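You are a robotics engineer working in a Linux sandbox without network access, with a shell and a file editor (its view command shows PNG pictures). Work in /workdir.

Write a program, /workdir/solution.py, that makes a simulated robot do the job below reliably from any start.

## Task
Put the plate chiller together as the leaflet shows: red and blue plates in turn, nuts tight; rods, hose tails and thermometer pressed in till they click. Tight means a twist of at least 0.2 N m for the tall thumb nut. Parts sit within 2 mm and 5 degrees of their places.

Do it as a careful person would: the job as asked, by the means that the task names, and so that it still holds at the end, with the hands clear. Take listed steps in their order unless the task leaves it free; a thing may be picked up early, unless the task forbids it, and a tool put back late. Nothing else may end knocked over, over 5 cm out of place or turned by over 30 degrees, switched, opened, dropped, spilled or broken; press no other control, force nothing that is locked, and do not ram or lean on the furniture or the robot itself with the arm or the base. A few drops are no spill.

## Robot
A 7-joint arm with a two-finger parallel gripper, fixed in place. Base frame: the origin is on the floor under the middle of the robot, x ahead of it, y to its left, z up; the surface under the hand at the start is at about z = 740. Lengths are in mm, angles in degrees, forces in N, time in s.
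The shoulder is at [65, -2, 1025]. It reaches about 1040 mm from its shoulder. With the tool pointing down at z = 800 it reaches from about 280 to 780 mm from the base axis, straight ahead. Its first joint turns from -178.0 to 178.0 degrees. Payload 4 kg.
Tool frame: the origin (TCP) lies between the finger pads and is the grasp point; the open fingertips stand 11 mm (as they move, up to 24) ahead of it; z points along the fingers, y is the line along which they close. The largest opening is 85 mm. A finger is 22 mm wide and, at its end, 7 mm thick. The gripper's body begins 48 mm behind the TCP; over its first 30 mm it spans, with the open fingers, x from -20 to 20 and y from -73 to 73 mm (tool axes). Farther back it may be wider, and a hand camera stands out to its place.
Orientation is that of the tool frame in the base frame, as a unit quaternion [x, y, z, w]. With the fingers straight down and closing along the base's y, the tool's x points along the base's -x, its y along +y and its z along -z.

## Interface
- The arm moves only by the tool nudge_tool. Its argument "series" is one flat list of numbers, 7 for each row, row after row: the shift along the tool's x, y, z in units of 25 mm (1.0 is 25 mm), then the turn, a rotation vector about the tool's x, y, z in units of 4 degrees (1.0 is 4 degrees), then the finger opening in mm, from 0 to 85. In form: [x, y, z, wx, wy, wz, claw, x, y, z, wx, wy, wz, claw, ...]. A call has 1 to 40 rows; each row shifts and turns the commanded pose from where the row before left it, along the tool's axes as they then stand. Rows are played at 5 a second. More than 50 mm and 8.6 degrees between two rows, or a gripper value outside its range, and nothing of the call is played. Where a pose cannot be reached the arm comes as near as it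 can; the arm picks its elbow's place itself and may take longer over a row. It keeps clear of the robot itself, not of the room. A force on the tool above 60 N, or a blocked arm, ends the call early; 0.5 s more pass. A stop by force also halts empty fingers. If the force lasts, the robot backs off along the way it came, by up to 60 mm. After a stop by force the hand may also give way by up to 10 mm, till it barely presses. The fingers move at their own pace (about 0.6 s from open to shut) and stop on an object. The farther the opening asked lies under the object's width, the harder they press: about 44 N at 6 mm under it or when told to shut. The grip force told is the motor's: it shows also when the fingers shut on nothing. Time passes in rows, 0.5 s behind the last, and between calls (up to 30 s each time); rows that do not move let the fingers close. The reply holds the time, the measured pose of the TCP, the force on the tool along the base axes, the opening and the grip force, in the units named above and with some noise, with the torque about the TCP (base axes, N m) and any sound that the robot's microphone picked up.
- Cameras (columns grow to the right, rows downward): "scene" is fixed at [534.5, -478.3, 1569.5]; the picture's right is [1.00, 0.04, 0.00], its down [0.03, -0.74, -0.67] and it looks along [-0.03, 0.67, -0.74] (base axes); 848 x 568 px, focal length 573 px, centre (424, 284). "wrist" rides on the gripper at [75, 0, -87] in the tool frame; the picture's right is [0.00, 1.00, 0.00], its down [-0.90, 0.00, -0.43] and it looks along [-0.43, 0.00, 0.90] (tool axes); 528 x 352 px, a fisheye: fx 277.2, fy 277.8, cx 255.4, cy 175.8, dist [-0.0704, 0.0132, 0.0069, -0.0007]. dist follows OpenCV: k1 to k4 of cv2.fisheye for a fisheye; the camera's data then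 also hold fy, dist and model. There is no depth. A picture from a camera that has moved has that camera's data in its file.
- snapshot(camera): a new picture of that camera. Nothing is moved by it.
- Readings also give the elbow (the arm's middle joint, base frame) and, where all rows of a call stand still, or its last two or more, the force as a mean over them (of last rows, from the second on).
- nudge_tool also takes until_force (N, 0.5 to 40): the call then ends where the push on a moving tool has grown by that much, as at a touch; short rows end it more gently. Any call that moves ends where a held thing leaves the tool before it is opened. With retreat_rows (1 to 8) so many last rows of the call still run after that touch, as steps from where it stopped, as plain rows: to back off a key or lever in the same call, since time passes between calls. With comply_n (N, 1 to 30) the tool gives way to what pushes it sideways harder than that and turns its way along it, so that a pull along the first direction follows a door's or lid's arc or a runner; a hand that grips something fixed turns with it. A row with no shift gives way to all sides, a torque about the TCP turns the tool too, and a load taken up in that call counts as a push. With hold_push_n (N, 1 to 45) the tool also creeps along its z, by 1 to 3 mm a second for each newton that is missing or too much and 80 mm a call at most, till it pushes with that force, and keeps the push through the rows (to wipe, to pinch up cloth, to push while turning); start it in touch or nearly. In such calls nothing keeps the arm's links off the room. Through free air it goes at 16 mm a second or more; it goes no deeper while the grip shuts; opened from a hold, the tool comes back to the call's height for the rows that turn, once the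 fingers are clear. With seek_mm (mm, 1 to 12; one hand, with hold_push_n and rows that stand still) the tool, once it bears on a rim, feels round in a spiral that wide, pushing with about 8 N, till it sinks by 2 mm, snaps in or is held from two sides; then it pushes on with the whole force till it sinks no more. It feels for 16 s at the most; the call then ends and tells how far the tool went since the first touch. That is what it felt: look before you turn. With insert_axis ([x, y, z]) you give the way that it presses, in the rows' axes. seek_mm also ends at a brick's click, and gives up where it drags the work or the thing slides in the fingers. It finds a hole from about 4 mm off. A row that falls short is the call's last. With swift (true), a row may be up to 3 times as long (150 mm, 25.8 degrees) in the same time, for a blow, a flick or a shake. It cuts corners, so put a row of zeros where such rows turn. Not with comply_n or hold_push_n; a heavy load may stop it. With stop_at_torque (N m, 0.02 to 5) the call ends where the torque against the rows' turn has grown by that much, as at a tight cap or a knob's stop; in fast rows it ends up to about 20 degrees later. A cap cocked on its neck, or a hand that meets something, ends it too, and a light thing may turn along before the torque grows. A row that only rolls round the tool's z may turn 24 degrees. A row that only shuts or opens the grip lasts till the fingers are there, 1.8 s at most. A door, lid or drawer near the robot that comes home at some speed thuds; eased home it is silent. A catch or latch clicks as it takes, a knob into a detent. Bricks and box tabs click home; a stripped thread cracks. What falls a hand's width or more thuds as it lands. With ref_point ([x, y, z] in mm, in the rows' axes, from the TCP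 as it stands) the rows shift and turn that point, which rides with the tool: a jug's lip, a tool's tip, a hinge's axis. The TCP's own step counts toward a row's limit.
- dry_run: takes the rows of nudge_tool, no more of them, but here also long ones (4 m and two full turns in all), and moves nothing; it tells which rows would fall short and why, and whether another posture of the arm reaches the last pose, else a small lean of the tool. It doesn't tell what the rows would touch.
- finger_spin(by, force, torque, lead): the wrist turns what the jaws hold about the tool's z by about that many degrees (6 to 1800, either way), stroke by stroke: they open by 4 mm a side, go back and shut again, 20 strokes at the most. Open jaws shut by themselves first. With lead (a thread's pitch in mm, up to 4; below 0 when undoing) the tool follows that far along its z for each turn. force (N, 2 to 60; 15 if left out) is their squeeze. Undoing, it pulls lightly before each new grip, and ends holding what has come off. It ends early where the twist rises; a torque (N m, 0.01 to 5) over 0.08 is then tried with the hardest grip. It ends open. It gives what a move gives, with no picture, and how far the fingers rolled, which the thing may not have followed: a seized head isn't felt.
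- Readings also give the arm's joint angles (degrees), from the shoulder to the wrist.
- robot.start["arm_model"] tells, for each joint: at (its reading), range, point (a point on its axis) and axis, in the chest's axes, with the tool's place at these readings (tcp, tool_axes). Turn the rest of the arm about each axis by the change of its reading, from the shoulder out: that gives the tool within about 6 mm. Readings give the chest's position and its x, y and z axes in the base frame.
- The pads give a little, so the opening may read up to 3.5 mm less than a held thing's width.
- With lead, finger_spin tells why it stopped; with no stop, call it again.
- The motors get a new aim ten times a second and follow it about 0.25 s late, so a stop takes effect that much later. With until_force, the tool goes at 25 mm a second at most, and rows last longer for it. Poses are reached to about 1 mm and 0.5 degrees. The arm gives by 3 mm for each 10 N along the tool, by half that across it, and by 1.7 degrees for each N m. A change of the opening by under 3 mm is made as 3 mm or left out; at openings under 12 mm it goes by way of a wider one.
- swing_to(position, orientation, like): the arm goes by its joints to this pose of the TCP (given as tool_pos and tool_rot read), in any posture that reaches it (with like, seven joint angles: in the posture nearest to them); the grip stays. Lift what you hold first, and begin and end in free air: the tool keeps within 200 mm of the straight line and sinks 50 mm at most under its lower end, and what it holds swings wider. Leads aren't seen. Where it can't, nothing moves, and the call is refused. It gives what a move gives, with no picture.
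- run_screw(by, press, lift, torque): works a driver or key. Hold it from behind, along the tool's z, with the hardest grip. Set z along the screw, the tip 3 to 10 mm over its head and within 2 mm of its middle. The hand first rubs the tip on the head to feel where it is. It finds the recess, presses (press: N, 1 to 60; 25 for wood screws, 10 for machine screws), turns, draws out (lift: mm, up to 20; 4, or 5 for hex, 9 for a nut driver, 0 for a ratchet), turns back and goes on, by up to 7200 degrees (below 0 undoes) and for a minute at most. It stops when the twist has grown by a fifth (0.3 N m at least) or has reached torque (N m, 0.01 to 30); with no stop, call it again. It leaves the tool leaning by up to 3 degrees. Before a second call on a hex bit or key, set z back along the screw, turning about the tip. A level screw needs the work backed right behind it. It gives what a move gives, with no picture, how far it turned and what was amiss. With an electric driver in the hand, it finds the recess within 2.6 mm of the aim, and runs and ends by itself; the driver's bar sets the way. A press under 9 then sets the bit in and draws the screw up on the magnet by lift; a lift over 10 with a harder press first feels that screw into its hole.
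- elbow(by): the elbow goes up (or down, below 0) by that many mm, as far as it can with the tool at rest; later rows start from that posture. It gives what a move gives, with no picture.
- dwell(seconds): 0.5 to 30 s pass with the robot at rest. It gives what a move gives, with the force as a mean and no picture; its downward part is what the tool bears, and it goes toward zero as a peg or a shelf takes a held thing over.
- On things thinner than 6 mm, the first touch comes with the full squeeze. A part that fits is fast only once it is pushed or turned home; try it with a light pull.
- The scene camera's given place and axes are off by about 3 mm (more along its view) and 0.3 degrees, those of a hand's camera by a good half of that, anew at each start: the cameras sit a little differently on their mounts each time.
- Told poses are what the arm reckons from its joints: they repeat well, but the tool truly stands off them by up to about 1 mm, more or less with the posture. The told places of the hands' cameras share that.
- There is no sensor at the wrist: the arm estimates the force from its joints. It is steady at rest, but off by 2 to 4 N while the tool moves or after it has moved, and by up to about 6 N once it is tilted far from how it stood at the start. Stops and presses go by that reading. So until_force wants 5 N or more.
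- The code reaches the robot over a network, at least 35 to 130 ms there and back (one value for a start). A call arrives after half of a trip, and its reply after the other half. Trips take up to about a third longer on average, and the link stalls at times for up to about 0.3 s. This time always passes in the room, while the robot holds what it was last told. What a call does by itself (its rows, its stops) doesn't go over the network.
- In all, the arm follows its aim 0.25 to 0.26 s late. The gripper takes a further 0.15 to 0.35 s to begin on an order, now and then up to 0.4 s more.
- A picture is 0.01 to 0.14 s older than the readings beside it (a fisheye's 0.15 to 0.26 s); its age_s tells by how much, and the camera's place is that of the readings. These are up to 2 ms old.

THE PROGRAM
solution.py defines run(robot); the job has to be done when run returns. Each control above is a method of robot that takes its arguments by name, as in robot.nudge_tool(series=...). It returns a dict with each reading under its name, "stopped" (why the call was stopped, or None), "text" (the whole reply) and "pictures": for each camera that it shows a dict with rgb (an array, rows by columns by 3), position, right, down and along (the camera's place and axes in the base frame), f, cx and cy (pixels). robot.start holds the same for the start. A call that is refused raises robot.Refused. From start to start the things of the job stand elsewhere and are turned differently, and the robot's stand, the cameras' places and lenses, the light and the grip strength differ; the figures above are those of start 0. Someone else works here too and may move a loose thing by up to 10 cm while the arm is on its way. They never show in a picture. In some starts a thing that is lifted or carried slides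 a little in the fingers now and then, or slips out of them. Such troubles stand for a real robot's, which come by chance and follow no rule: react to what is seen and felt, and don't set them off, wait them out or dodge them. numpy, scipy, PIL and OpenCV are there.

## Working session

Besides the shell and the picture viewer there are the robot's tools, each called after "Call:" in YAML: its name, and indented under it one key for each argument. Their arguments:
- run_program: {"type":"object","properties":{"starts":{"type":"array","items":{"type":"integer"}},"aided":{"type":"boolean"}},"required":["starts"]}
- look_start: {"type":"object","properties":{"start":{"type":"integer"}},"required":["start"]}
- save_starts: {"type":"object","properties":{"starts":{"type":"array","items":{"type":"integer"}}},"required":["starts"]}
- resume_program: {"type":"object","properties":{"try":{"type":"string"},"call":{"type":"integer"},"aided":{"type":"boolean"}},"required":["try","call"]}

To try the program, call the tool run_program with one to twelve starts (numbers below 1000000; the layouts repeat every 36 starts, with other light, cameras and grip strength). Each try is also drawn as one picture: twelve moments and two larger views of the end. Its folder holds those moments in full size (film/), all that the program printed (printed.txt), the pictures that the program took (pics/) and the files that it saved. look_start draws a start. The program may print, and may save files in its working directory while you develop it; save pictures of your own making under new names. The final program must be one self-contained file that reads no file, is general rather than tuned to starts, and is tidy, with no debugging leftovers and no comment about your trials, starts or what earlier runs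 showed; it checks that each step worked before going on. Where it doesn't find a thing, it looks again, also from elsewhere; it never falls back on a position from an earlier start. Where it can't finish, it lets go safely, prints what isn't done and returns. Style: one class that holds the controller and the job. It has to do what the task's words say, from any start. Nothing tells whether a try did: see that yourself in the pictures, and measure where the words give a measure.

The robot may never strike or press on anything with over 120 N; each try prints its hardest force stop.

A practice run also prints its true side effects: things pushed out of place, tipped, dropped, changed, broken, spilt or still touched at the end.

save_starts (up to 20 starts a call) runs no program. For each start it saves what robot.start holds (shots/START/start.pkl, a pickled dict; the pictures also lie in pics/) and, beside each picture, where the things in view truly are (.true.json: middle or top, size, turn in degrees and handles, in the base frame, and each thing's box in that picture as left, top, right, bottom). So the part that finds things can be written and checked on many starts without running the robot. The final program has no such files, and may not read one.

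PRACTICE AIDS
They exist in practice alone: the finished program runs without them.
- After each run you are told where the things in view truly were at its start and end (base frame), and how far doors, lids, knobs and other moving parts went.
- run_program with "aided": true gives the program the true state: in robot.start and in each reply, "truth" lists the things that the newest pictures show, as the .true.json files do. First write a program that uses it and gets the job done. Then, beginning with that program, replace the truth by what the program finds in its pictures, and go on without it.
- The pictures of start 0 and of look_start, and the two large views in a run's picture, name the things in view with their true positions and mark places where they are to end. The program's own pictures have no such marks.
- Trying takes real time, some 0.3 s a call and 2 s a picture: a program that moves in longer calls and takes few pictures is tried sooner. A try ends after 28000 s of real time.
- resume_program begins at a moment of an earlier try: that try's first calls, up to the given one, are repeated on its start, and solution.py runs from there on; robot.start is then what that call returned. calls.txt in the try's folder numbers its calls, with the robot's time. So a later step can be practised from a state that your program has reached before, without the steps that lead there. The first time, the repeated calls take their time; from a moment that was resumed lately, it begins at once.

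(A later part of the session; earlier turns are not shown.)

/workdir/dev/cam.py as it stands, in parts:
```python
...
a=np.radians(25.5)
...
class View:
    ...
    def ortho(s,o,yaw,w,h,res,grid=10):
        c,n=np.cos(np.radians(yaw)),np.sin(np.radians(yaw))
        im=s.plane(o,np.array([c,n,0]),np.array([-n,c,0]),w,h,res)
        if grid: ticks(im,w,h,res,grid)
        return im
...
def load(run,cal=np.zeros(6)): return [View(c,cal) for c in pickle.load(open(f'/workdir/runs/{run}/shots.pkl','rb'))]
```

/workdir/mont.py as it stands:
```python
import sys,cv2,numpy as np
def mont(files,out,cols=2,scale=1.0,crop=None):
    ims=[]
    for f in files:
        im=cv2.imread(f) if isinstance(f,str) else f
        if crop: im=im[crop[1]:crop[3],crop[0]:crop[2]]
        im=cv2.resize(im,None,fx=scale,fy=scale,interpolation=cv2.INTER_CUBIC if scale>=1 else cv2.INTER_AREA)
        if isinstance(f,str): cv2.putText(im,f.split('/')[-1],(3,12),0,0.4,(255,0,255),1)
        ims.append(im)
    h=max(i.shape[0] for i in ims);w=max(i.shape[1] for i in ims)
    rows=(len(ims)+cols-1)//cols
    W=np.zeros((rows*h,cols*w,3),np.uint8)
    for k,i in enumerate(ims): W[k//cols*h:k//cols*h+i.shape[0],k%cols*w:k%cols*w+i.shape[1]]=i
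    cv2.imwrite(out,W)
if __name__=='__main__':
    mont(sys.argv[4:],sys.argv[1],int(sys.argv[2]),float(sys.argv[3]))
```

Call:
run_program:
  starts: [0,1,2,4,5,9,13,15,21,23,29,31]
  aided: true

```text
start 0: the program ran to its end; ended at 365 s after 220 calls; force stops 0; side effects: none; picture: runs/012_start0/film.png
truly, at the start (base frame, mm): chiller base middle [504.0, 304.0, 782.0], turned -47.0 degrees; red gasket plate middle [126.0, 368.0, 756.0], turned -51.0 degrees; red gasket plate middle [193.0, 422.0, 756.0], turned -51.0 degrees; red gasket plate middle [260.0, 475.0, 756.0], turned -51.0 degrees; red gasket plate middle [327.0, 529.0, 756.0], turned -51.0 degrees; blue gasket plate middle [599.0, -122.0, 756.0], turned -46.0 degrees; blue gasket plate middle [661.0, -63.0, 756.0], turned -46.0 degrees; blue gasket plate middle [723.0, -4.0, 756.0], turned -46.0 degrees; blue gasket plate middle [786.0, 56.0, 756.0], turned -46.0 degrees; black pressure plate middle [339.0, 243.0, 754.0], turned -56.0 degrees; brass guide rod middle [466.0, 151.0, 791.0], turned -44.0 degrees; brass guide rod middle [562.0, 61.0, 791.0], turned -44.0 degrees; tall thumb nut middle [407.0, 596.0, 753.0], turned 97.0 degrees; tall thumb nut middle [469.0, 490.0, 753.0], turned 19.0 degrees; tall thumb nut middle [461.0, -15.0, 753.0], turned 174.0 degrees; tall thumb nut middle [805.0, 205.0, 753.0], turned 76.0 degrees
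truly, at the end (base frame, mm): chiller base middle [504.0, 304.0, 782.0], turned -47.0 degrees; red gasket plate middle [126.0, 368.0, 756.0], turned -51.0 degrees; red gasket plate middle [193.0, 422.0, 756.0], turned -51.0 degrees; red gasket plate middle [260.0, 476.0, 756.0], turned -51.0 degrees; blue gasket plate middle [599.0, -122.0, 756.0], turned -46.0 degrees; blue gasket plate middle [661.0, -63.0, 756.0], turned -46.0 degrees; blue gasket plate middle [723.0, -4.0, 756.0], turned -46.0 degrees; blue gasket plate middle [786.0, 56.0, 756.0], turned -46.0 degrees; black pressure plate middle [340.0, 243.0, 754.0], turned -56.0 degrees; brass guide rod middle [466.0, 152.0, 791.0], turned -44.0 degrees; brass guide rod middle [562.0, 61.0, 791.0], turned -43.0 degrees; tall thumb nut middle [469.0, 490.0, 753.0], turned 19.0 degrees; tall thumb nut middle [461.0, -15.0, 753.0], turned 171.0 degrees; tall thumb nut middle [805.0, 205.0, 753.0], turned 76.0 degrees; red hose tail middle [584.0, 364.0, 749.0], turned 132.0 degrees; blue hose tail middle [608.0, 162.0, 749.0], turned 165.0 degrees

start 1: the program ran to its end; ended at 385 s after 219 calls; force stops 0; side effects: none; picture: runs/012_start1/film.png
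truly, at the start (base frame, mm): chiller base middle [403.0, 389.0, 782.0], turned -45.0 degrees; red gasket plate middle [104.0, 547.0, 756.0], turned -46.0 degrees; red gasket plate middle [166.0, 607.0, 756.0], turned -46.0 degrees; red gasket plate middle [227.0, 667.0, 756.0], turned -46.0 degrees; red gasket plate middle [289.0, 727.0, 756.0], turned -46.0 degrees; blue gasket plate middle [533.0, 44.0, 756.0], turned -64.0 degrees; blue gasket plate middle [610.0, 82.0, 756.0], turned -64.0 degrees; blue gasket plate middle [688.0, 119.0, 756.0], turned -64.0 degrees; blue gasket plate middle [765.0, 156.0, 756.0], turned -64.0 degrees; black pressure plate middle [228.0, 375.0, 754.0], turned -43.0 degrees; brass guide rod middle [342.0, 235.0, 791.0], turned -45.0 degrees; brass guide rod middle [436.0, 142.0, 791.0], turned -45.0 degrees; tall thumb nut middle [431.0, 526.0, 753.0], turned -163.0 degrees; tall thumb nut middle [599.0, 390.0, 753.0], turned -119.0 degrees; tall thumb nut middle [473.0, 189.0, 753.0], turned 60.0 degrees; tall thumb nut middle [515.0, 401.0, 753.0], turned 131.0 degrees
truly, at the end (base frame, mm): chiller base middle [403.0, 389.0, 782.0], turned -45.0 degrees; red gasket plate middle [104.0, 547.0, 756.0], turned -46.0 degrees; red gasket plate middle [253.0, 526.0, 750.0], turned -33.0 degrees; red gasket plate middle [228.0, 667.0, 756.0], turned -46.0 degrees; red gasket plate middle [289.0, 727.0, 756.0], turned -46.0 degrees; blue gasket plate middle [533.0, 44.0, 756.0], turned -64.0 degrees; blue gasket plate middle [610.0, 82.0, 756.0], turned -64.0 degrees; blue gasket plate middle [688.0, 119.0, 756.0], turned -64.0 degrees; blue gasket plate middle [765.0, 156.0, 756.0], turned -64.0 degrees; black pressure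 plate middle [241.0, 362.0, 754.0], turned -45.0 degrees; brass guide rod middle [342.0, 235.0, 791.0], turned -45.0 degrees; brass guide rod middle [436.0, 142.0, 791.0], turned -29.0 degrees; tall thumb nut middle [431.0, 527.0, 753.0], turned -163.0 degrees; tall thumb nut middle [599.0, 391.0, 753.0], turned -119.0 degrees; tall thumb nut middle [474.0, 189.0, 753.0], turned 61.0 degrees; tall thumb nut middle [515.0, 401.0, 753.0], turned 131.0 degrees

start 2: the program ran to its end; ended at 334 s after 199 calls; force stops 0; side effects: none; picture: runs/012_start2/film.png
truly, at the start (base frame, mm): chiller base middle [610.0, 90.0, 782.0], turned -90.0 degrees; red gasket plate middle [477.0, 443.0, 756.0], turned -95.0 degrees; red gasket plate middle [562.0, 436.0, 756.0], turned -95.0 degrees; red gasket plate middle [648.0, 428.0, 756.0], turned -95.0 degrees; red gasket plate middle [734.0, 421.0, 756.0], turned -95.0 degrees; blue gasket plate middle [500.0, -240.0, 756.0], turned -113.0 degrees; blue gasket plate middle [579.0, -273.0, 756.0], turned -113.0 degrees; blue gasket plate middle [659.0, -307.0, 756.0], turned -113.0 degrees; blue gasket plate middle [738.0, -340.0, 756.0], turned -113.0 degrees; black pressure plate middle [440.0, 185.0, 754.0], turned -90.0 degrees; brass guide rod middle [500.0, 28.0, 791.0], turned -92.0 degrees; brass guide rod middle [496.0, -104.0, 791.0], turned -92.0 degrees; tall thumb nut middle [386.0, 366.0, 753.0], turned 84.0 degrees; tall thumb nut middle [571.0, 224.0, 753.0], turned 124.0 degrees; tall thumb nut middle [374.0, 31.0, 753.0], turned 66.0 degrees; tall thumb nut middle [739.0, -49.0, 753.0], turned -54.0 degrees
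truly, at the end (base frame, mm): chiller base middle [610.0, 90.0, 782.0], turned -90.0 degrees; red gasket plate middle [476.0, 442.0, 756.0], turned -95.0 degrees; red gasket plate middle [560.0, 435.0, 756.0], turned -94.0 degrees; red gasket plate middle [648.0, 428.0, 756.0], turned -95.0 degrees; blue gasket plate middle [500.0, -240.0, 756.0], turned -113.0 degrees; blue gasket plate middle [579.0, -273.0, 756.0], turned -113.0 degrees; blue gasket plate middle [659.0, -307.0, 756.0], turned -113.0 degrees; blue gasket plate middle [738.0, -340.0, 756.0], turned -113.0 degrees; black pressure plate middle [440.0, 185.0, 754.0], turned -90.0 degrees; brass guide rod middle [500.0, 28.0, 791.0], turned -92.0 degrees; brass guide rod middle [495.0, -104.0, 791.0], turned -92.0 degrees; tall thumb nut middle [438.0, 149.0, 761.0], turned -86.0 degrees; tall thumb nut middle [571.0, 225.0, 753.0], turned 124.0 degrees; tall thumb nut middle [374.0, 30.0, 753.0], turned 66.0 degrees; tall thumb nut middle [739.0, -49.0, 753.0], turned -54.0 degrees; red hose tail middle [348.0, -28.0, 749.0], turned 142.0 degrees

start 4: the program crashed; ended at 300 s after 204 calls; force stops 0; side effects: none; picture: runs/012_start4/film.png
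truly, at the start (base frame, mm): chiller base middle [515.0, -36.0, 782.0], turned -89.0 degrees; red gasket plate middle [323.0, 308.0, 756.0], turned -103.0 degrees; red gasket plate middle [406.0, 289.0, 756.0], turned -103.0 degrees; red gasket plate middle [490.0, 270.0, 756.0], turned -103.0 degrees; red gasket plate middle [574.0, 251.0, 756.0], turned -103.0 degrees; blue gasket plate middle [323.0, -405.0, 756.0], turned -90.0 degrees; blue gasket plate middle [409.0, -405.0, 756.0], turned -90.0 degrees; blue gasket plate middle [495.0, -406.0, 756.0], turned -90.0 degrees; blue gasket plate middle [581.0, -406.0, 756.0], turned -90.0 degrees; black pressure plate middle [337.0, 93.0, 754.0], turned -5.0 degrees; brass guide rod middle [391.0, -113.0, 791.0], turned -92.0 degrees; brass guide rod middle [386.0, -245.0, 791.0], turned -92.0 degrees; tall thumb nut middle [604.0, 60.0, 753.0], turned 13.0 degrees; tall thumb nut middle [515.0, 103.0, 753.0], turned 4.0 degrees; tall thumb nut middle [774.0, -352.0, 753.0], turned 46.0 degrees; tall thumb nut middle [315.0, -21.0, 753.0], turned -17.0 degrees
truly, at the end (base frame, mm): chiller base middle [515.0, -36.0, 782.0], turned -89.0 degrees; red gasket plate middle [323.0, 308.0, 756.0], turned -103.0 degrees; red gasket plate middle [406.0, 289.0, 756.0], turned -103.0 degrees; red gasket plate middle [490.0, 270.0, 756.0], turned -103.0 degrees; red gasket plate middle [574.0, 251.0, 756.0], turned -103.0 degrees; blue gasket plate middle [322.0, -404.0, 756.0], turned -90.0 degrees; blue gasket plate middle [409.0, -405.0, 756.0], turned -90.0 degrees; blue gasket plate middle [495.0, -406.0, 756.0], turned -90.0 degrees; blue gasket plate middle [581.0, -406.0, 756.0], turned -90.0 degrees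; black pressure plate middle [337.0, 93.0, 754.0], turned -5.0 degrees; brass guide rod middle [391.0, -113.0, 791.0], turned -92.0 degrees; brass guide rod middle [386.0, -245.0, 791.0], turned -92.0 degrees; tall thumb nut middle [604.0, 60.0, 753.0], turned 13.0 degrees; tall thumb nut middle [515.0, 102.0, 753.0], turned 4.0 degrees; tall thumb nut middle [315.0, -21.0, 753.0], turned -17.0 degrees; red hose tail middle [544.0, -214.0, 749.0], turned 114.0 degrees
Traceback (most recent call last):
  File "solution.py", line 50, in run
    go([c[0],c[1],H],R);j.move(claw=w,rest=1);v=pic('pre '+k);t2=near(k,c,v)
    ~~^^^^^^^^^^^^^^^^^
  File "solution.py", line 11, in go
    try: j.swing(p,R)
         ~~~~~~~^^^^^
  File "/workdir/dev/core.py", line 112, in swing
    self.read(self.robot.swing_to(position=[float(v) for v in pos], like=[float(v) for v in joints],
                                                                                            ^^^^^^
TypeError: 'NoneType' object is not iterable

start 5: the program ran to its end; ended at 363 s after 223 calls; force stops 0; side effects: none; picture: runs/012_start5/film.png
truly, at the start (base frame, mm): chiller base middle [599.0, 146.0, 782.0], turned 89.0 degrees; red gasket plate middle [425.0, 410.0, 756.0], turned -83.0 degrees; red gasket plate middle [511.0, 421.0, 756.0], turned -83.0 degrees; red gasket plate middle [596.0, 431.0, 756.0], turned -83.0 degrees; red gasket plate middle [681.0, 442.0, 756.0], turned -83.0 degrees; blue gasket plate middle [469.0, -241.0, 756.0], turned -106.0 degrees; blue gasket plate middle [552.0, -265.0, 756.0], turned -106.0 degrees; blue gasket plate middle [634.0, -289.0, 756.0], turned -106.0 degrees; blue gasket plate middle [717.0, -314.0, 756.0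], turned -106.0 degrees; black pressure plate middle [466.0, 195.0, 754.0], turned -93.0 degrees; brass guide rod middle [470.0, 54.0, 791.0], turned -88.0 degrees; brass guide rod middle [474.0, -78.0, 791.0], turned -88.0 degrees; tall thumb nut middle [358.0, 242.0, 753.0], turned 9.0 degrees; tall thumb nut middle [591.0, 306.0, 753.0], turned 172.0 degrees; tall thumb nut middle [617.0, -20.0, 753.0], turned 117.0 degrees; tall thumb nut middle [718.0, 174.0, 753.0], turned 128.0 degrees
truly, at the end (base frame, mm): chiller base middle [599.0, 146.0, 782.0], turned 89.0 degrees; red gasket plate middle [425.0, 410.0, 756.0], turned -83.0 degrees; red gasket plate middle [511.0, 421.0, 756.0], turned -83.0 degrees; red gasket plate middle [596.0, 431.0, 756.0], turned -83.0 degrees; red gasket plate middle [681.0, 442.0, 756.0], turned -83.0 degrees; blue gasket plate middle [469.0, -241.0, 756.0], turned -106.0 degrees; blue gasket plate middle [552.0, -265.0, 756.0], turned -106.0 degrees; blue gasket plate middle [634.0, -290.0, 756.0], turned -106.0 degrees; blue gasket plate middle [717.0, -314.0, 756.0], turned -106.0 degrees; black pressure plate middle [467.0, 195.0, 754.0], turned -93.0 degrees; brass guide rod middle [470.0, 54.0, 791.0], turned -89.0 degrees; brass guide rod middle [474.0, -79.0, 791.0], turned -88.0 degrees; tall thumb nut middle [358.0, 242.0, 753.0], turned 10.0 degrees; tall thumb nut middle [591.0, 306.0, 753.0], turned 172.0 degrees; tall thumb nut middle [617.0, -20.0, 753.0], turned 115.0 degrees; tall thumb nut middle [718.0, 174.0, 753.0], turned 128.0 degrees

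start 9: the program ran to its end; ended at 196 s after 133 calls; force stops 0; side effects: none; picture: runs/012_start9/film.png
truly, at the start (base frame, mm): chiller base middle [564.0, 256.0, 782.0], turned 49.0 degrees; red gasket plate middle [197.0, 331.0, 756.0], turned -41.0 degrees; red gasket plate middle [254.0, 395.0, 756.0], turned -41.0 degrees; red gasket plate middle [311.0, 460.0, 756.0], turned -41.0 degrees; red gasket plate middle [368.0, 525.0, 756.0], turned -41.0 degrees; blue gasket plate middle [669.0, -161.0, 756.0], turned -29.0 degrees; blue gasket plate middle [711.0, -86.0, 756.0], turned -29.0 degrees; blue gasket plate middle [753.0, -10.0, 756.0], turned -29.0 degrees; blue gasket plate middle [794.0, 65.0, 756.0], turned -29.0 degrees; black pressure plate middle [370.0, 195.0, 754.0], turned -45.0 degrees; brass guide rod middle [481.0, 111.0, 791.0], turned -45.0 degrees; brass guide rod middle [574.0, 17.0, 791.0], turned -45.0 degrees; tall thumb nut middle [246.0, 195.0, 753.0], turned -104.0 degrees; tall thumb nut middle [419.0, 334.0, 753.0], turned 126.0 degrees; tall thumb nut middle [878.0, 181.0, 753.0], turned 26.0 degrees; tall thumb nut middle [676.0, 167.0, 753.0], turned 75.0 degrees
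truly, at the end (base frame, mm):

start 13: the program ran to its end; ended at 311 s after 205 calls; force stops 0; side effects: none; picture: runs/012_start13/film.png
truly, at the start (base frame, mm): chiller base middle [535.0, 273.0, 782.0], turned -17.0 degrees; red gasket plate middle [174.0, 373.0, 756.0], turned -45.0 degrees; red gasket plate middle [234.0, 434.0, 756.0], turned -45.0 degrees; red gasket plate middle [295.0, 495.0, 756.0], turned -45.0 degrees; red gasket plate middle [356.0, 555.0, 756.0], turned -45.0 degrees; blue gasket plate middle [667.0, -87.0, 756.0], turned -53.0 degrees; blue gasket plate middle [735.0, -35.0, 756.0], turned -53.0 degrees; blue gasket plate middle [803.0, 17.0, 756.0], turned -53.0 degrees; blue gasket plate middle [871.0, 70.0, 756.0], turned -53.0 degrees; black pressure plate middle [355.0, 196.0, 754.0], turned -45.0 degrees; brass guide rod middle [465.0, 110.0, 791.0], turned -49.0 degrees; brass guide rod middle [552.0, 11.0, 791.0], turned -49.0 degrees; tall thumb nut middle [316.0, 105.0, 753.0], turned -168.0 degrees; tall thumb nut middle [457.0, 422.0, 753.0], turned -127.0 degrees; tall thumb nut middle [738.0, 141.0, 753.0], turned -60.0 degrees; tall thumb nut middle [692.0, 188.0, 753.0], turned 54.0 degrees
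truly, at the end (base frame, mm): chiller base middle [535.0, 273.0, 782.0], turned -17.0 degrees; red gasket plate middle [173.0, 374.0, 756.0], turned -45.0 degrees; red gasket plate middle [234.0, 434.0, 756.0], turned -45.0 degrees; red gasket plate middle [295.0, 495.0, 756.0], turned -45.0 degrees; red gasket plate middle [356.0, 555.0, 756.0], turned -45.0 degrees; blue gasket plate middle [667.0, -87.0, 756.0], turned -53.0 degrees; blue gasket plate middle [521.0, 174.0, 742.0], turned -20.0 degrees; blue gasket plate middle [803.0, 17.0, 756.0], turned -53.0 degrees; blue gasket plate middle [871.0, 70.0, 756.0], turned -53.0 degrees; black pressure plate middle [355.0, 196.0, 755.0], turned -45.0 degrees; brass guide rod middle [465.0, 110.0, 791.0], turned -49.0 degrees; brass guide rod middle [552.0, 11.0, 791.0], turned -48.0 degrees; tall thumb nut middle [315.0, 105.0, 753.0], turned -166.0 degrees; tall thumb nut middle [457.0, 422.0, 753.0], turned -132.0 degrees; tall thumb nut middle [738.0, 141.0, 753.0], turned -60.0 degrees; tall thumb nut middle [691.0, 188.0, 753.0], turned 54.0 degrees

start 15: the program ran to its end; ended at 327 s after 207 calls; force stops 0; side effects: none; picture: runs/012_start15/film.png
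truly, at the start (base frame, mm): chiller base middle [551.0, -88.0, 782.0], turned -82.0 degrees; red gasket plate middle [304.0, 176.0, 756.0], turned -93.0 degrees; red gasket plate middle [390.0, 172.0, 756.0], turned -93.0 degrees; red gasket plate middle [475.0, 168.0, 756.0], turned -93.0 degrees; red gasket plate middle [561.0, 164.0, 756.0], turned -93.0 degrees; blue gasket plate middle [309.0, -514.0, 756.0], turned -96.0 degrees; blue gasket plate middle [395.0, -523.0, 756.0], turned -96.0 degrees; blue gasket plate middle [481.0, -531.0, 756.0], turned -96.0 degrees; blue gasket plate middle [566.0, -540.0, 756.0], turned -96.0 degrees; black pressure plate middle [282.0, -56.0, 754.0], turned 105.0 degrees; brass guide rod middle [357.0, -244.0, 791.0], turned -99.0 degrees; brass guide rod middle [337.0, -375.0, 791.0], turned -99.0 degrees; tall thumb nut middle [445.0, -57.0, 753.0], turned 85.0 degrees; tall thumb nut middle [604.0, -228.0, 753.0], turned -43.0 degrees; tall thumb nut middle [448.0, -140.0, 753.0], turned -48.0 degrees; tall thumb nut middle [500.0, -267.0, 753.0], turned -84.0 degrees
truly, at the end (base frame, mm): chiller base middle [551.0, -88.0, 782.0], turned -82.0 degrees; red gasket plate middle [304.0, 175.0, 756.0], turned -93.0 degrees; red gasket plate middle [390.0, 172.0, 756.0], turned -93.0 degrees; red gasket plate middle [474.0, 168.0, 756.0], turned -93.0 degrees; red gasket plate middle [561.0, 164.0, 756.0], turned -93.0 degrees; blue gasket plate middle [309.0, -514.0, 756.0], turned -95.0 degrees; blue gasket plate middle [395.0, -523.0, 756.0], turned -96.0 degrees; blue gasket plate middle [481.0, -531.0, 756.0], turned -96.0 degrees; black pressure plate middle [282.0, -56.0, 754.0], turned 105.0 degrees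; brass guide rod middle [357.0, -244.0, 791.0], turned -99.0 degrees; brass guide rod middle [337.0, -375.0, 791.0], turned -99.0 degrees; tall thumb nut middle [445.0, -57.0, 753.0], turned 85.0 degrees; tall thumb nut middle [603.0, -229.0, 753.0], turned -42.0 degrees; tall thumb nut middle [447.0, -140.0, 753.0], turned -48.0 degrees; tall thumb nut middle [500.0, -267.0, 753.0], turned -84.0 degrees; red hose tail middle [251.0, -319.0, 749.0], turned 68.0 degrees

start 21: the program ran to its end; ended at 293 s after 188 calls; force stops 0; side effects: none; picture: runs/012_start21/film.png
truly, at the start (base frame, mm): chiller base middle [515.0, 309.0, 782.0], turned -22.0 degrees; red gasket plate middle [134.0, 407.0, 756.0], turned -45.0 degrees; red gasket plate middle [195.0, 467.0, 756.0], turned -45.0 degrees; red gasket plate middle [256.0, 527.0, 756.0], turned -45.0 degrees; red gasket plate middle [317.0, 588.0, 756.0], turned -45.0 degrees; blue gasket plate middle [712.0, -91.0, 756.0], turned -30.0 degrees; blue gasket plate middle [754.0, -16.0, 756.0], turned -30.0 degrees; blue gasket plate middle [796.0, 59.0, 756.0], turned -30.0 degrees; blue gasket plate middle [839.0, 134.0, 756.0], turned -30.0 degrees; black pressure plate middle [294.0, 221.0, 754.0], turned 89.0 degrees; brass guide rod middle [485.0, 107.0, 791.0], turned -46.0 degrees; brass guide rod middle [577.0, 12.0, 791.0], turned -46.0 degrees; tall thumb nut middle [396.0, 125.0, 753.0], turned 58.0 degrees; tall thumb nut middle [424.0, 445.0, 753.0], turned -141.0 degrees; tall thumb nut middle [639.0, 67.0, 753.0], turned -146.0 degrees; tall thumb nut middle [440.0, 161.0, 753.0], turned -22.0 degrees
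truly, at the end (base frame, mm): chiller base middle [515.0, 309.0, 782.0], turned -22.0 degrees; red gasket plate middle [134.0, 407.0, 756.0], turned -45.0 degrees; red gasket plate middle [195.0, 467.0, 756.0], turned -45.0 degrees; red gasket plate middle [256.0, 527.0, 756.0], turned -45.0 degrees; red gasket plate middle [317.0, 588.0, 756.0], turned -45.0 degrees; blue gasket plate middle [712.0, -91.0, 756.0], turned -29.0 degrees; blue gasket plate middle [754.0, -16.0, 756.0], turned -30.0 degrees; blue gasket plate middle [796.0, 59.0, 756.0], turned -30.0 degrees; blue gasket plate middle [839.0, 134.0, 756.0], turned -30.0 degrees; black pressure plate middle [333.0, 253.0, 754.0], turned 90.0 degrees; brass guide rod middle [485.0, 106.0, 791.0], turned -46.0 degrees; brass guide rod middle [577.0, 12.0, 791.0], turned -46.0 degrees; tall thumb nut middle [395.0, 125.0, 753.0], turned 58.0 degrees; tall thumb nut middle [424.0, 445.0, 753.0], turned -141.0 degrees; tall thumb nut middle [639.0, 67.0, 753.0], turned -146.0 degrees; tall thumb nut middle [440.0, 161.0, 753.0], turned -22.0 degrees

start 23: the program ran to its end; ended at 321 s after 207 calls; force stops 0; side effects: none; picture: runs/012_start23/film.png
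truly, at the start (base frame, mm): chiller base middle [618.0, 206.0, 782.0], turned -132.0 degrees; red gasket plate middle [126.0, 366.0, 756.0], turned -49.0 degrees; red gasket plate middle [192.0, 422.0, 756.0], turned -49.0 degrees; red gasket plate middle [257.0, 478.0, 756.0], turned -49.0 degrees; red gasket plate middle [322.0, 534.0, 756.0], turned -49.0 degrees; blue gasket plate middle [637.0, -119.0, 756.0], turned -53.0 degrees; blue gasket plate middle [706.0, -67.0, 756.0], turned -53.0 degrees; blue gasket plate middle [774.0, -15.0, 756.0], turned -53.0 degrees; blue gasket plate middle [843.0, 37.0, 756.0], turned -53.0 degrees; black pressure plate middle [361.0, 186.0, 754.0], turned -45.0 degrees; brass guide rod middle [481.0, 110.0, 791.0], turned -45.0 degrees; brass guide rod middle [574.0, 17.0, 791.0], turned -45.0 degrees; tall thumb nut middle [382.0, 320.0, 753.0], turned -123.0 degrees; tall thumb nut middle [508.0, 309.0, 753.0], turned 97.0 degrees; tall thumb nut middle [600.0, 321.0, 753.0], turned -135.0 degrees; tall thumb nut middle [563.0, 362.0, 753.0], turned -82.0 degrees
truly, at the end (base frame, mm): chiller base middle [618.0, 206.0, 782.0], turned -132.0 degrees; red gasket plate middle [126.0, 365.0, 756.0], turned -49.0 degrees; red gasket plate middle [192.0, 422.0, 756.0], turned -49.0 degrees; red gasket plate middle [257.0, 478.0, 756.0], turned -49.0 degrees; red gasket plate middle [322.0, 534.0, 756.0], turned -49.0 degrees; blue gasket plate middle [637.0, -119.0, 756.0], turned -53.0 degrees; blue gasket plate middle [706.0, -66.0, 756.0], turned -53.0 degrees; blue gasket plate middle [774.0, -15.0, 756.0], turned -53.0 degrees; blue gasket plate middle [843.0, 37.0, 756.0], turned -53.0 degrees; black pressure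 plate middle [361.0, 186.0, 754.0], turned -45.0 degrees; brass guide rod middle [481.0, 110.0, 791.0], turned -45.0 degrees; brass guide rod middle [574.0, 17.0, 791.0], turned -45.0 degrees; tall thumb nut middle [382.0, 320.0, 753.0], turned -124.0 degrees; tall thumb nut middle [508.0, 309.0, 753.0], turned 97.0 degrees; tall thumb nut middle [600.0, 321.0, 753.0], turned -135.0 degrees; tall thumb nut middle [563.0, 362.0, 753.0], turned -82.0 degrees

start 29: the program ran to its end; ended at 319 s after 220 calls; force stops 0; side effects: none; picture: runs/012_start29/film.png
truly, at the start (base frame, mm): chiller base middle [281.0, -440.0, 782.0], turned -130.0 degrees; red gasket plate middle [458.0, -127.0, 756.0], turned -119.0 degrees; red gasket plate middle [533.0, -170.0, 756.0], turned -119.0 degrees; red gasket plate middle [608.0, -212.0, 756.0], turned -119.0 degrees; red gasket plate middle [683.0, -254.0, 756.0], turned -119.0 degrees; blue gasket plate middle [-89.0, -525.0, 756.0], turned -135.0 degrees; blue gasket plate middle [-28.0, -586.0, 756.0], turned -135.0 degrees; blue gasket plate middle [32.0, -647.0, 756.0], turned -135.0 degrees; blue gasket plate middle [92.0, -708.0, 756.0], turned -135.0 degrees; black pressure plate middle [239.0, -230.0, 754.0], turned -141.0 degrees; brass guide rod middle [134.0, -384.0, 791.0], turned -135.0 degrees; brass guide rod middle [40.0, -477.0, 791.0], turned -135.0 degrees; tall thumb nut middle [347.0, -533.0, 753.0], turned 18.0 degrees; tall thumb nut middle [401.0, -338.0, 753.0], turned -160.0 degrees; tall thumb nut middle [142.0, -517.0, 753.0], turned -64.0 degrees; tall thumb nut middle [36.0, -334.0, 753.0], turned -140.0 degrees
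truly, at the end (base frame, mm): chiller base middle [281.0, -440.0, 782.0], turned -130.0 degrees; red gasket plate middle [457.0, -127.0, 756.0], turned -119.0 degrees; red gasket plate middle [532.0, -170.0, 756.0], turned -119.0 degrees; red gasket plate middle [607.0, -212.0, 756.0], turned -119.0 degrees; red gasket plate middle [683.0, -254.0, 756.0], turned -119.0 degrees; blue gasket plate middle [-89.0, -526.0, 756.0], turned -136.0 degrees; blue gasket plate middle [-28.0, -587.0, 756.0], turned -135.0 degrees; blue gasket plate middle [33.0, -647.0, 756.0], turned -136.0 degrees; blue gasket plate middle [92.0, -708.0, 756.0], turned -135.0 degrees; black pressure plate middle [238.0, -230.0, 754.0], turned -141.0 degrees; brass guide rod middle [134.0, -384.0, 791.0], turned -135.0 degrees; brass guide rod middle [40.0, -478.0, 791.0], turned -147.0 degrees; tall thumb nut middle [346.0, -532.0, 753.0], turned 18.0 degrees; tall thumb nut middle [401.0, -337.0, 753.0], turned -159.0 degrees; tall thumb nut middle [142.0, -517.0, 753.0], turned -64.0 degrees; tall thumb nut middle [36.0, -334.0, 753.0], turned -140.0 degrees

start 31: the program ran to its end; ended at 352 s after 206 calls; force stops 0; side effects: none; picture: runs/012_start31/film.png
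truly, at the start (base frame, mm): chiller base middle [536.0, 318.0, 782.0], turned 121.0 degrees; red gasket plate middle [211.0, 443.0, 756.0], turned -24.0 degrees; red gasket plate middle [246.0, 522.0, 756.0], turned -24.0 degrees; red gasket plate middle [281.0, 600.0, 756.0], turned -24.0 degrees; red gasket plate middle [316.0, 679.0, 756.0], turned -24.0 degrees; blue gasket plate middle [695.0, -90.0, 756.0], turned -36.0 degrees; blue gasket plate middle [745.0, -20.0, 756.0], turned -36.0 degrees; blue gasket plate middle [795.0, 50.0, 756.0], turned -36.0 degrees; blue gasket plate middle [845.0, 119.0, 756.0], turned -36.0 degrees; black pressure plate middle [310.0, 215.0, 754.0], turned -44.0 degrees; brass guide rod middle [445.0, 146.0, 791.0], turned -45.0 degrees; brass guide rod middle [539.0, 53.0, 791.0], turned -45.0 degrees; tall thumb nut middle [337.0, 325.0, 753.0], turned 21.0 degrees; tall thumb nut middle [447.0, 504.0, 753.0], turned -73.0 degrees; tall thumb nut middle [614.0, 152.0, 753.0], turned -99.0 degrees; tall thumb nut middle [737.0, 243.0, 753.0], turned 56.0 degrees
truly, at the end (base frame, mm): chiller base middle [536.0, 318.0, 782.0], turned 121.0 degrees; red gasket plate middle [211.0, 443.0, 756.0], turned -24.0 degrees; red gasket plate middle [246.0, 522.0, 756.0], turned -24.0 degrees; red gasket plate middle [281.0, 600.0, 756.0], turned -24.0 degrees; red gasket plate middle [316.0, 679.0, 756.0], turned -24.0 degrees; blue gasket plate middle [696.0, -90.0, 756.0], turned -36.0 degrees; blue gasket plate middle [677.0, 123.0, 752.0], turned 23.0 degrees; blue gasket plate middle [795.0, 50.0, 756.0], turned -36.0 degrees; blue gasket plate middle [845.0, 119.0, 756.0], turned -36.0 degrees; black pressure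 plate middle [310.0, 215.0, 754.0], turned -44.0 degrees; brass guide rod middle [445.0, 146.0, 791.0], turned -45.0 degrees; brass guide rod middle [539.0, 53.0, 791.0], turned -45.0 degrees; tall thumb nut middle [337.0, 325.0, 753.0], turned 21.0 degrees; tall thumb nut middle [447.0, 504.0, 753.0], turned -73.0 degrees; tall thumb nut middle [556.0, 142.0, 753.0], turned -100.0 degrees; tall thumb nut middle [737.0, 243.0, 753.0], turned 56.0 degrees
```

```bash
cd /workdir; for d in runs/012*; do echo $d; grep -v -e '^   put' $d/log.txt | sed 's/gasket plate//; s/tall thumb//; s/brass guide//; s/black pressure plate/press/' | awk '/EVENT|MOVED|unseen|unreach|^\[/{print;next} {n++} END{print n, "picks"}'; done
```

```text
runs/012_start0
EVENT lift red  58.2 [125.9 367.7 857.6] 0.3 stopped in row 5: the held thing left the tool; the commanded pose is now the measured one []
[([126.0, 368.0, 756.0], -51.0, 0), ([193.0, 422.0, 756.0], -51.0, 0), ([260.0, 475.0, 756.0], -51.0, 0), ([327.0, 529.0, 756.0], -51.0, 0)]
12 picks
runs/012_start1
EVENT back red  82.6 [254.9 518.5 883.3] 32.0 the held thing left the tool; the commanded pose is now the measured one []
[([104.0, 547.0, 756.0], -46.0, 0), ([253.0, 526.0, 750.0], -33.0, 5), ([227.0, 667.0, 756.0], -46.0, 0), ([289.0, 727.0, 756.0], -46.0, 0)]
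EVENT lift press 232.6 [227.7 374.9 817.8] 0.0 stopped in row 3: the held thing left the tool; the commanded pose is now the measured one []
[([241.0, 362.0, 754.0], -45.0, 0)]
12 picks
runs/012_start13
EVENT swing blue  173.4 [519.2 173.3 880.7] 15.6 the held thing left the tool; the commanded pose is now the measured one ['heard: thud']
[([667.0, -87.0, 756.0], -53.0, 0), ([517.0, 177.0, 747.0], -21.0, 3), ([803.0, 17.0, 756.0], -53.0, 0), ([871.0, 70.0, 756.0], -53.0, 0)]
11 picks
runs/012_start15
11 picks
runs/012_start2
EVENT lift red  54.2 [476.9 442.7 858.2] 15.6 stopped in row 5: the held thing left the tool; the commanded pose is now the measured one []
[([476.0, 442.0, 756.0], -95.0, 0), ([562.0, 436.0, 756.0], -95.0, 0), ([648.0, 428.0, 756.0], -95.0, 0), ([734.0, 421.0, 756.0], -95.0, 0)]
EVENT lift red  69.1 [561.7 435.2 879.2] 37.2 stopped in row 5: the held thing left the tool; the commanded pose is now the measured one []
[([476.0, 442.0, 756.0], -95.0, 0), ([560.0, 435.0, 756.0], -94.0, 0), ([648.0, 428.0, 756.0], -95.0, 0), ([734.0, 421.0, 756.0], -95.0, 0)]
EVENT swing  nut 288.2 [492.9 179.1 881.1] 0.0 the held thing left the tool; the commanded pose is now the measured one ['heard: thud']
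[([438.0, 149.0, 761.0], -86.0, 73), ([571.0, 224.0, 753.0], 124.0, 0), ([374.0, 31.0, 753.0], 66.0, 0), ([739.0, -49.0, 753.0], -54.0, 0)]
11 picks
runs/012_start21
EVENT lift press 175.9 [293.9 220.4 817.6] 0.0 stopped in row 3: the held thing left the tool; the commanded pose is now the measured one []
[([333.0, 253.0, 754.0], 90.0, 0)]
10 picks
runs/012_start23
11 picks
runs/012_start29
EVENT lift red  86.6 [ 533.1 -170.1  880.6] 26.0 stopped in row 5: the held thing left the tool; the commanded pose is now the measured one []
[([457.0, -127.0, 756.0], -119.0, 0), ([532.0, -170.0, 756.0], -119.0, 0), ([608.0, -212.0, 756.0], -119.0, 0), ([683.0, -254.0, 756.0], -119.0, 0)]
12 picks
runs/012_start31
EVENT back blue  173.2 [674.9 123.4 886. ] 29.9 the held thing left the tool; the commanded pose is now the measured one ['heard: thud']
[([696.0, -90.0, 756.0], -36.0, 0), ([677.0, 123.0, 752.0], 23.0, 8), ([795.0, 50.0, 756.0], -36.0, 0), ([845.0, 119.0, 756.0], -36.0, 0)]
11 picks
runs/012_start4
EVENT lift blue  147.3 [ 322.8 -404.8  880.5] 23.9 stopped in row 5: the held thing left the tool; the commanded pose is now the measured one ['heard: thud']
[([322.0, -404.0, 756.0], -90.0, 0), ([409.0, -405.0, 756.0], -90.0, 0), ([495.0, -406.0, 756.0], -90.0, 0), ([581.0, -406.0, 756.0], -90.0, 0)]
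11 picks
runs/012_start5
12 picks
runs/012_start9
EVENT swing blue  156.2 [522.7 298.2 880.6] 34.0 the held thing left the tool; the commanded pose is now the measured one []
[]
unseen press
unseen  rod
unseen  rod
unseen  nut
unseen  nut
unseen  nut
5 picks
```

```bash
cd /workdir; for s in 0 1 2 9 13 21; do echo == $s; sed 's/gasket plate//; s/tall thumb//; s/brass guide//; s/black pressure plate/press/; s/the commanded pose is now the measured one//; s/\.0\b//g' runs/012_start$s/log.txt | tr '\n' '|' | sed 's/|   put/ put/g' | tr '|' '\n' | grep -v '^\[' | cut -c1-130; done
```

```text
== 0
EVENT lift red  58.2 [125.9 367.7 857.6] 0.3 stopped in row 5: the held thing left the tool;  []
red  59.3 (56, 43.5) 0 off [ 0.1  0.  87.7] ([126, 368, 756], 0, 0)
red  81.7 (56, 43.9) 56 off [ 0.5  0.1 -0.2] ([431, 236, 866], 0, 0) put 0
red  114.7 (56, 43.4) 56 off [ 0.5 -0.3  0.6] ([431, 235, 866], 0, 0) put 0.1
blue  147 (56, 43.9) 56 off [ 0.4  0.1 -0.5] ([431, 235, 866], 0, 0) put -0.6
blue  170.8 (56, 43.6) 56 off [-0.1 -0.3 -0.3] ([431, 236, 866], -1, 0) put -0.2
blue  194.7 (56, 43.7) 56 off [0.2 0.7 0.1] ([431, 235, 866], 0, 0) put -0.2
press 230.2 (56, 43.7) 56 off [-0.  -0.3  0.1] ([431, 236, 872], 0, 0) put 0.1
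 rod 264.1 (8, 44.3) 8 off [ 0.6 -0.2 -0.9] ([431, 235, 867], 0, 1) put -0.1
 rod 284 (8, 43.5) 8 off [ 0.6  0.5 -0.9] ([431, 235, 867], 1, 0) put 0
 nut 308.9 (25.5, 43.9) 25.5 off [-0.1  0.5 -0.4] ([430, 236, 855], 0, 0) put 0
 nut 332.9 (25.9, 43.7) 25.9 off [-0.5  0.4 -0.8] ([431, 236, 856], 0, 0) put 0
 nut 356.6 (24.8, 43.9) 24.8 off [-0.1 -0.1 -0.2] ([431, 236, 855], -3, 0) put -0.2
== 1
red  58.9 (56, 45.4) 56 off [-0.8  0.4 -0.2] ([333, 318, 866], 0, 0) put 0
red  80.4 (56, 45.9) 56 off [0.9 0.5 1.8] ([332, 319, 864], 0, 0)
EVENT back red  82.6 [254.9 518.5 883.3] 32 the held thing left the tool;  []
red  102.1 (56, 45.4) 56 off [ 0.2 -0.1  0.2] ([332, 318, 866], 0, 0) put 0
blue  136.1 (56, 45.9) 56 off [-1.3 -0.1  4.5] ([333, 317, 862], 0, 0) put 4.9
blue  169.4 (56, 45.4) 56 off [0.5 0.3 0.1] ([332, 319, 866], -1, 0) put 0.1
blue  202.6 (56, 45.9) 56 off [-0.7 -0.1  3.9] ([333, 318, 862], 0, 0) put 4
EVENT lift press 232.6 [227.7 374.9 817.8] 0 stopped in row 3: the held thing left the tool;  []
press 233.7 (0, 36.4) 0 off [-17.   -0.2  43.7] ([241, 362, 754], -2, 0)
 rod 263 (7.9, 46) 7.9 off [-0.3  0.7 -1.2] ([333, 318, 867], 0, 0) put -0.2
 rod 296.6 (7.9, 45.5) 7.6 off [-0.4  0.2 -0.3] ([332, 318, 866], 16, 0) put -0.1
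 nut 330.9 (25.6, 46) 25.6 off [ 0.7  0.4 -0.8] ([332, 319, 856], 0, 1) put -0.2
 nut 354.7 (25.9, 45.7) 25.9 off [ 0.3  0.2 -0.2] ([332, 319, 855], 0, 0) put -0.3
 nut 377.4 (25.6, 45.4) 25.6 off [ 0.9  0.4 -0.2] ([332, 319, 856], 1, 0) put -0.2
== 2
EVENT lift red  54.2 [476.9 442.7 858.2] 15.6 stopped in row 5: the held thing left the tool;  []
red  55.4 (55.9, 47) 0 off [-1.  -0.9 88.4] ([476, 442, 756], 0, 0)
EVENT lift red  69.1 [561.7 435.2 879.2] 37.2 stopped in row 5: the held thing left the tool;  []
red  70.2 (55.9, 47.7) 0 off [ -0.8  -1.9 109.2] ([560, 435, 756], 1, 0)
blue  99.2 (55.9, 47.8) 55.9 off [-0.7  0.9 -0.2] ([510, 89, 866], 0, 0) put 0.6
blue  133.8 (55.9, 48) 55.9 off [-0.1 -0.5  0.2] ([510, 90, 866], 0, 0) put 0
blue  169.1 (55.9, 47) 55.9 off [-0.8  0.2  0. ] ([510, 89, 866], 0, 0) put 0
press 203.5 (55.9, 47.3) 55.9 off [-0.2 -0.4 -0.1] ([510, 90, 872], 0, 0) put -0.2
 rod 223 (8, 48.1) 8 off [ 0.2 -0.  -0.3] ([510, 90, 867], 0, 1) put 0.1
 rod 255.5 (8, 48) 8 off [-0.3  0.7 -0.5] ([510, 90, 866], 0, 0) put -0.3
EVENT swing  nut 288.2 [492.9 179.1 881.1] 0 the held thing left the tool;  ['heard: thud']
 nut 289.3 (25.5, 47.9) 0 off [-21.4 -60.   95. ] ([438, 149, 761], -144, 73)
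 nut 305.3 (25.8, 47.3) 25.8 off [ 0.6  0.2 -1. ] ([510, 91, 856], 0, 0) put 0
 nut 326 (25.8, 47.8) 25.8 off [-0.5 -0.7 -0.6] ([509, 89, 856], 0, 0) put 0
== 9
red  60.1 (55.9, 32.6) 55.9 off [ 0.1  0.2 -0.1] ([489, 322, 866], 0, 0) put -0.1
red  84.3 (55.9, 32.5) 55.9 off [ 0.4  0.4 -0. ] ([489, 322, 866], 0, 0) put 0
red  108.7 (55.9, 32.7) 55.9 off [0.2 0.4 0.1] ([489, 321, 866], 0, 0) put 0.1
blue  135.7 (55.9, 32.6) 55.9 off [0.7 0.2 0.4] ([489, 321, 866], 0, 0) put -0.1
EVENT swing blue  156.2 [522.7 298.2 880.6] 34 the held thing left the tool;  []
blue  157.3 (55.9, 33) 0 off None None
unseen press
unseen  rod
unseen  rod
unseen  nut
unseen  nut
unseen  nut
== 13
red  63.5 (56, 45.4) 56 off [ 0.4 -0.5 -0. ] ([506, 177, 866], 0, 0) put -0.2
red  92.6 (56, 45.8) 56 off [ 0.  -0.1  0.1] ([505, 177, 866], 0, 0) put -0.2
red  121.9 (56, 45.7) 56 off [-0.5  0.3  0.1] ([505, 177, 866], 0, 0) put 0.1
blue  152.1 (56, 45.6) 56 off [ 0.5  0.6 -0.1] ([506, 177, 866], 0, 0) put 0.1
EVENT swing blue  173.4 [519.2 173.3 880.7] 15.6 the held thing left the tool;  ['heard: thud']
blue  174.5 (56, 45.2) 0 off [ -4.1  -2.6 120.4] ([517, 177, 747], -3, 3)
press 193 (56, 45.9) 56 off [-1.   0.7  0.4] ([505, 177, 872], 0, 0) put 2
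 rod 214.5 (8, 45.2) 8 off [ 0.5  0.2 -0.9] ([506, 178, 867], 0, 1) put 0
 rod 233.8 (8, 46.1) 8 off [ 0.1  0.1 -0.1] ([506, 177, 866], 1, 0) put 0
 nut 255.8 (24.8, 46) 24.8 off [-1.2  0.3 -0.3] ([505, 178, 855], 1, 1) put -1
 nut 279.9 (26, 46.1) 26 off [-0.5  0.9 -1. ] ([505, 177, 856], 0, 1) put -0.4
 nut 302.4 (25.6, 45.6) 25.6 off [-0.8  1.1 -0.2] ([505, 177, 855], 0, 0) put -0.2
== 21
red  64.4 (56, 36.8) 56 off [-0.7 -0.5  0.2] ([477, 217, 866], 0, 0) put 0.2
red  94.1 (56, 37) 56 off [-0.8 -0.5 -0.5] ([477, 217, 866], 0, 0) put 2.5
red  124.3 (56, 36.8) 56 off [-1.  -0.2 -0.7] ([477, 217, 867], 0, 0) put -0.2
blue  154.5 (56, 36.7) 56 off [-0.4 -0.1 -0.5] ([477, 217, 867], 1, 0) put 0.1
EVENT lift press 175.9 [293.9 220.4 817.6] 0 stopped in row 3: the held thing left the tool;  []
press 177 (0, 27.2) 0 off [34.6 38.1 43.8] ([333, 253, 754], 1, 0)
 rod 196.8 (8, 37) 8 off [ 1.1  0.2 -0.7] ([478, 216, 867], 0, 0) put 0.1
 rod 216.2 (8, 36.5) 8 off [ 0.5 -0.6 -0.1] ([478, 217, 867], 0, 0) put 0.1
 nut 238.4 (25.6, 37.1) 25.6 off [ 0.4 -0.1 -1. ] ([478, 216, 856], -1, 0) put -0.3
 nut 261.5 (25.2, 36.3) 25.2 off [ 0.6  0.4 -0.8] ([478, 216, 856], 1, 0) put -0.2
 nut 284.4 (24.8, 37.1) 24.8 off [ 0.  -0.3 -0.9] ([478, 217, 856], 0, 0) put 0.2
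```

View /workdir/runs/012_start9/film.png

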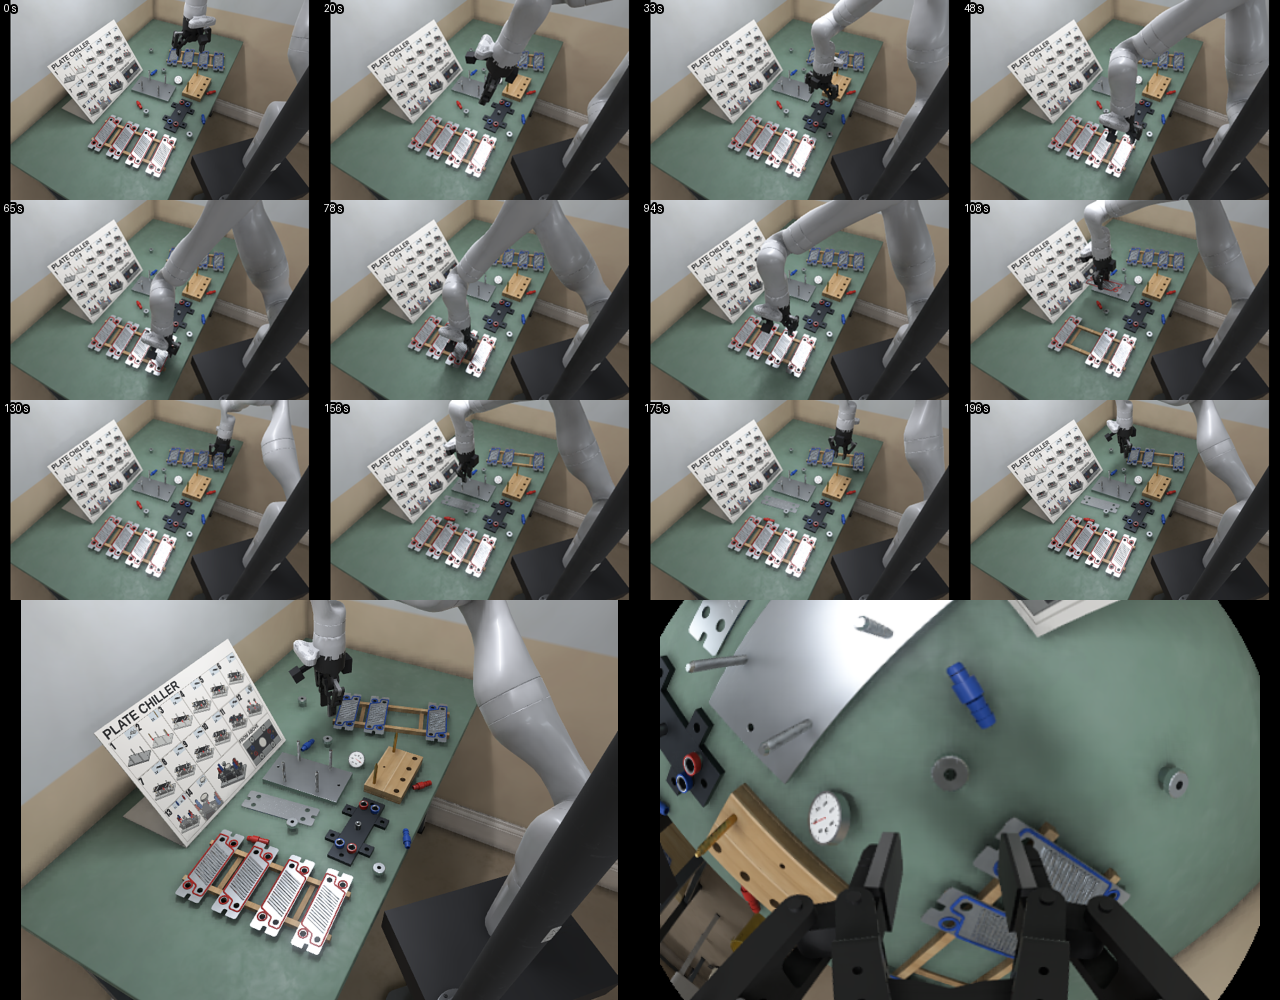

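```bash
cd /workdir; cat > dev/vw.py <<'E'
import sys,pickle; sys.path.insert(0,'/workdir'); sys.path.insert(0,'/workdir/dev')
from cam import *
from mont import mont
def L(run,cal=np.zeros(6)):
    V,st=pickle.load(open(f'/workdir/runs/{run}/shots.pkl','rb'))
    return [View(dict(v,tp=v['tool_pos'],tR=v['tool_axes']),cal) for v in V],st
E
python - <<'E'
import sys; sys.path.insert(0,'/workdir/dev')
from vw import *
V,st=L('012_start0',np.array([-1.87,-1.45,3.15,-.018,.09,.016]))
print([(i,v.c['tag']) for i,v in enumerate(V)])
ims=[]
for i,c,y in ((10,(126,368),-51),(13,(193,422),-51),(15,(260,475),-51)):
    ims.append(V[i].ortho([*c,750],y,240,240,.5))
mont(ims,'/workdir/v/a.png',3,1)
mont([V[i].rgb[...,::-1].copy() for i in (13,14,23,24,25,26,29,30,7)],'/workdir/v/b.png',3,1)
E
```

```text
[(0, 'outer'), (1, 'outer'), (2, 'outer'), (3, 'outer'), (4, 'inner'), (5, 'inner'), (6, 'inner'), (7, 'cal'), (8, 'cal'), (9, 'cal'), (10, 'pre red gasket plate'), (11, 'held red gasket plate'), (12, 'lost red gasket plate'), (13, 'pre red gasket plate'), (14, 'held red gasket plate'), (15, 'pre red gasket plate'), (16, 'held red gasket plate'), (17, 'pre blue gasket plate'), (18, 'held blue gasket plate'), (19, 'pre blue gasket plate'), (20, 'held blue gasket plate'), (21, 'pre blue gasket plate'), (22, 'held blue gasket plate'), (23, 'pre black pressure plate'), (24, 'held black pressure plate'), (25, 'pre brass guide rod'), (26, 'held brass guide rod'), (27, 'pre brass guide rod'), (28, 'held brass guide rod'), (29, 'pre tall thumb nut'), (30, 'held tall thumb nut'), (31, 'pre tall thumb nut'), (32, 'held tall thumb nut'), (33, 'pre tall thumb nut'), (34, 'held tall thumb nut')]
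```

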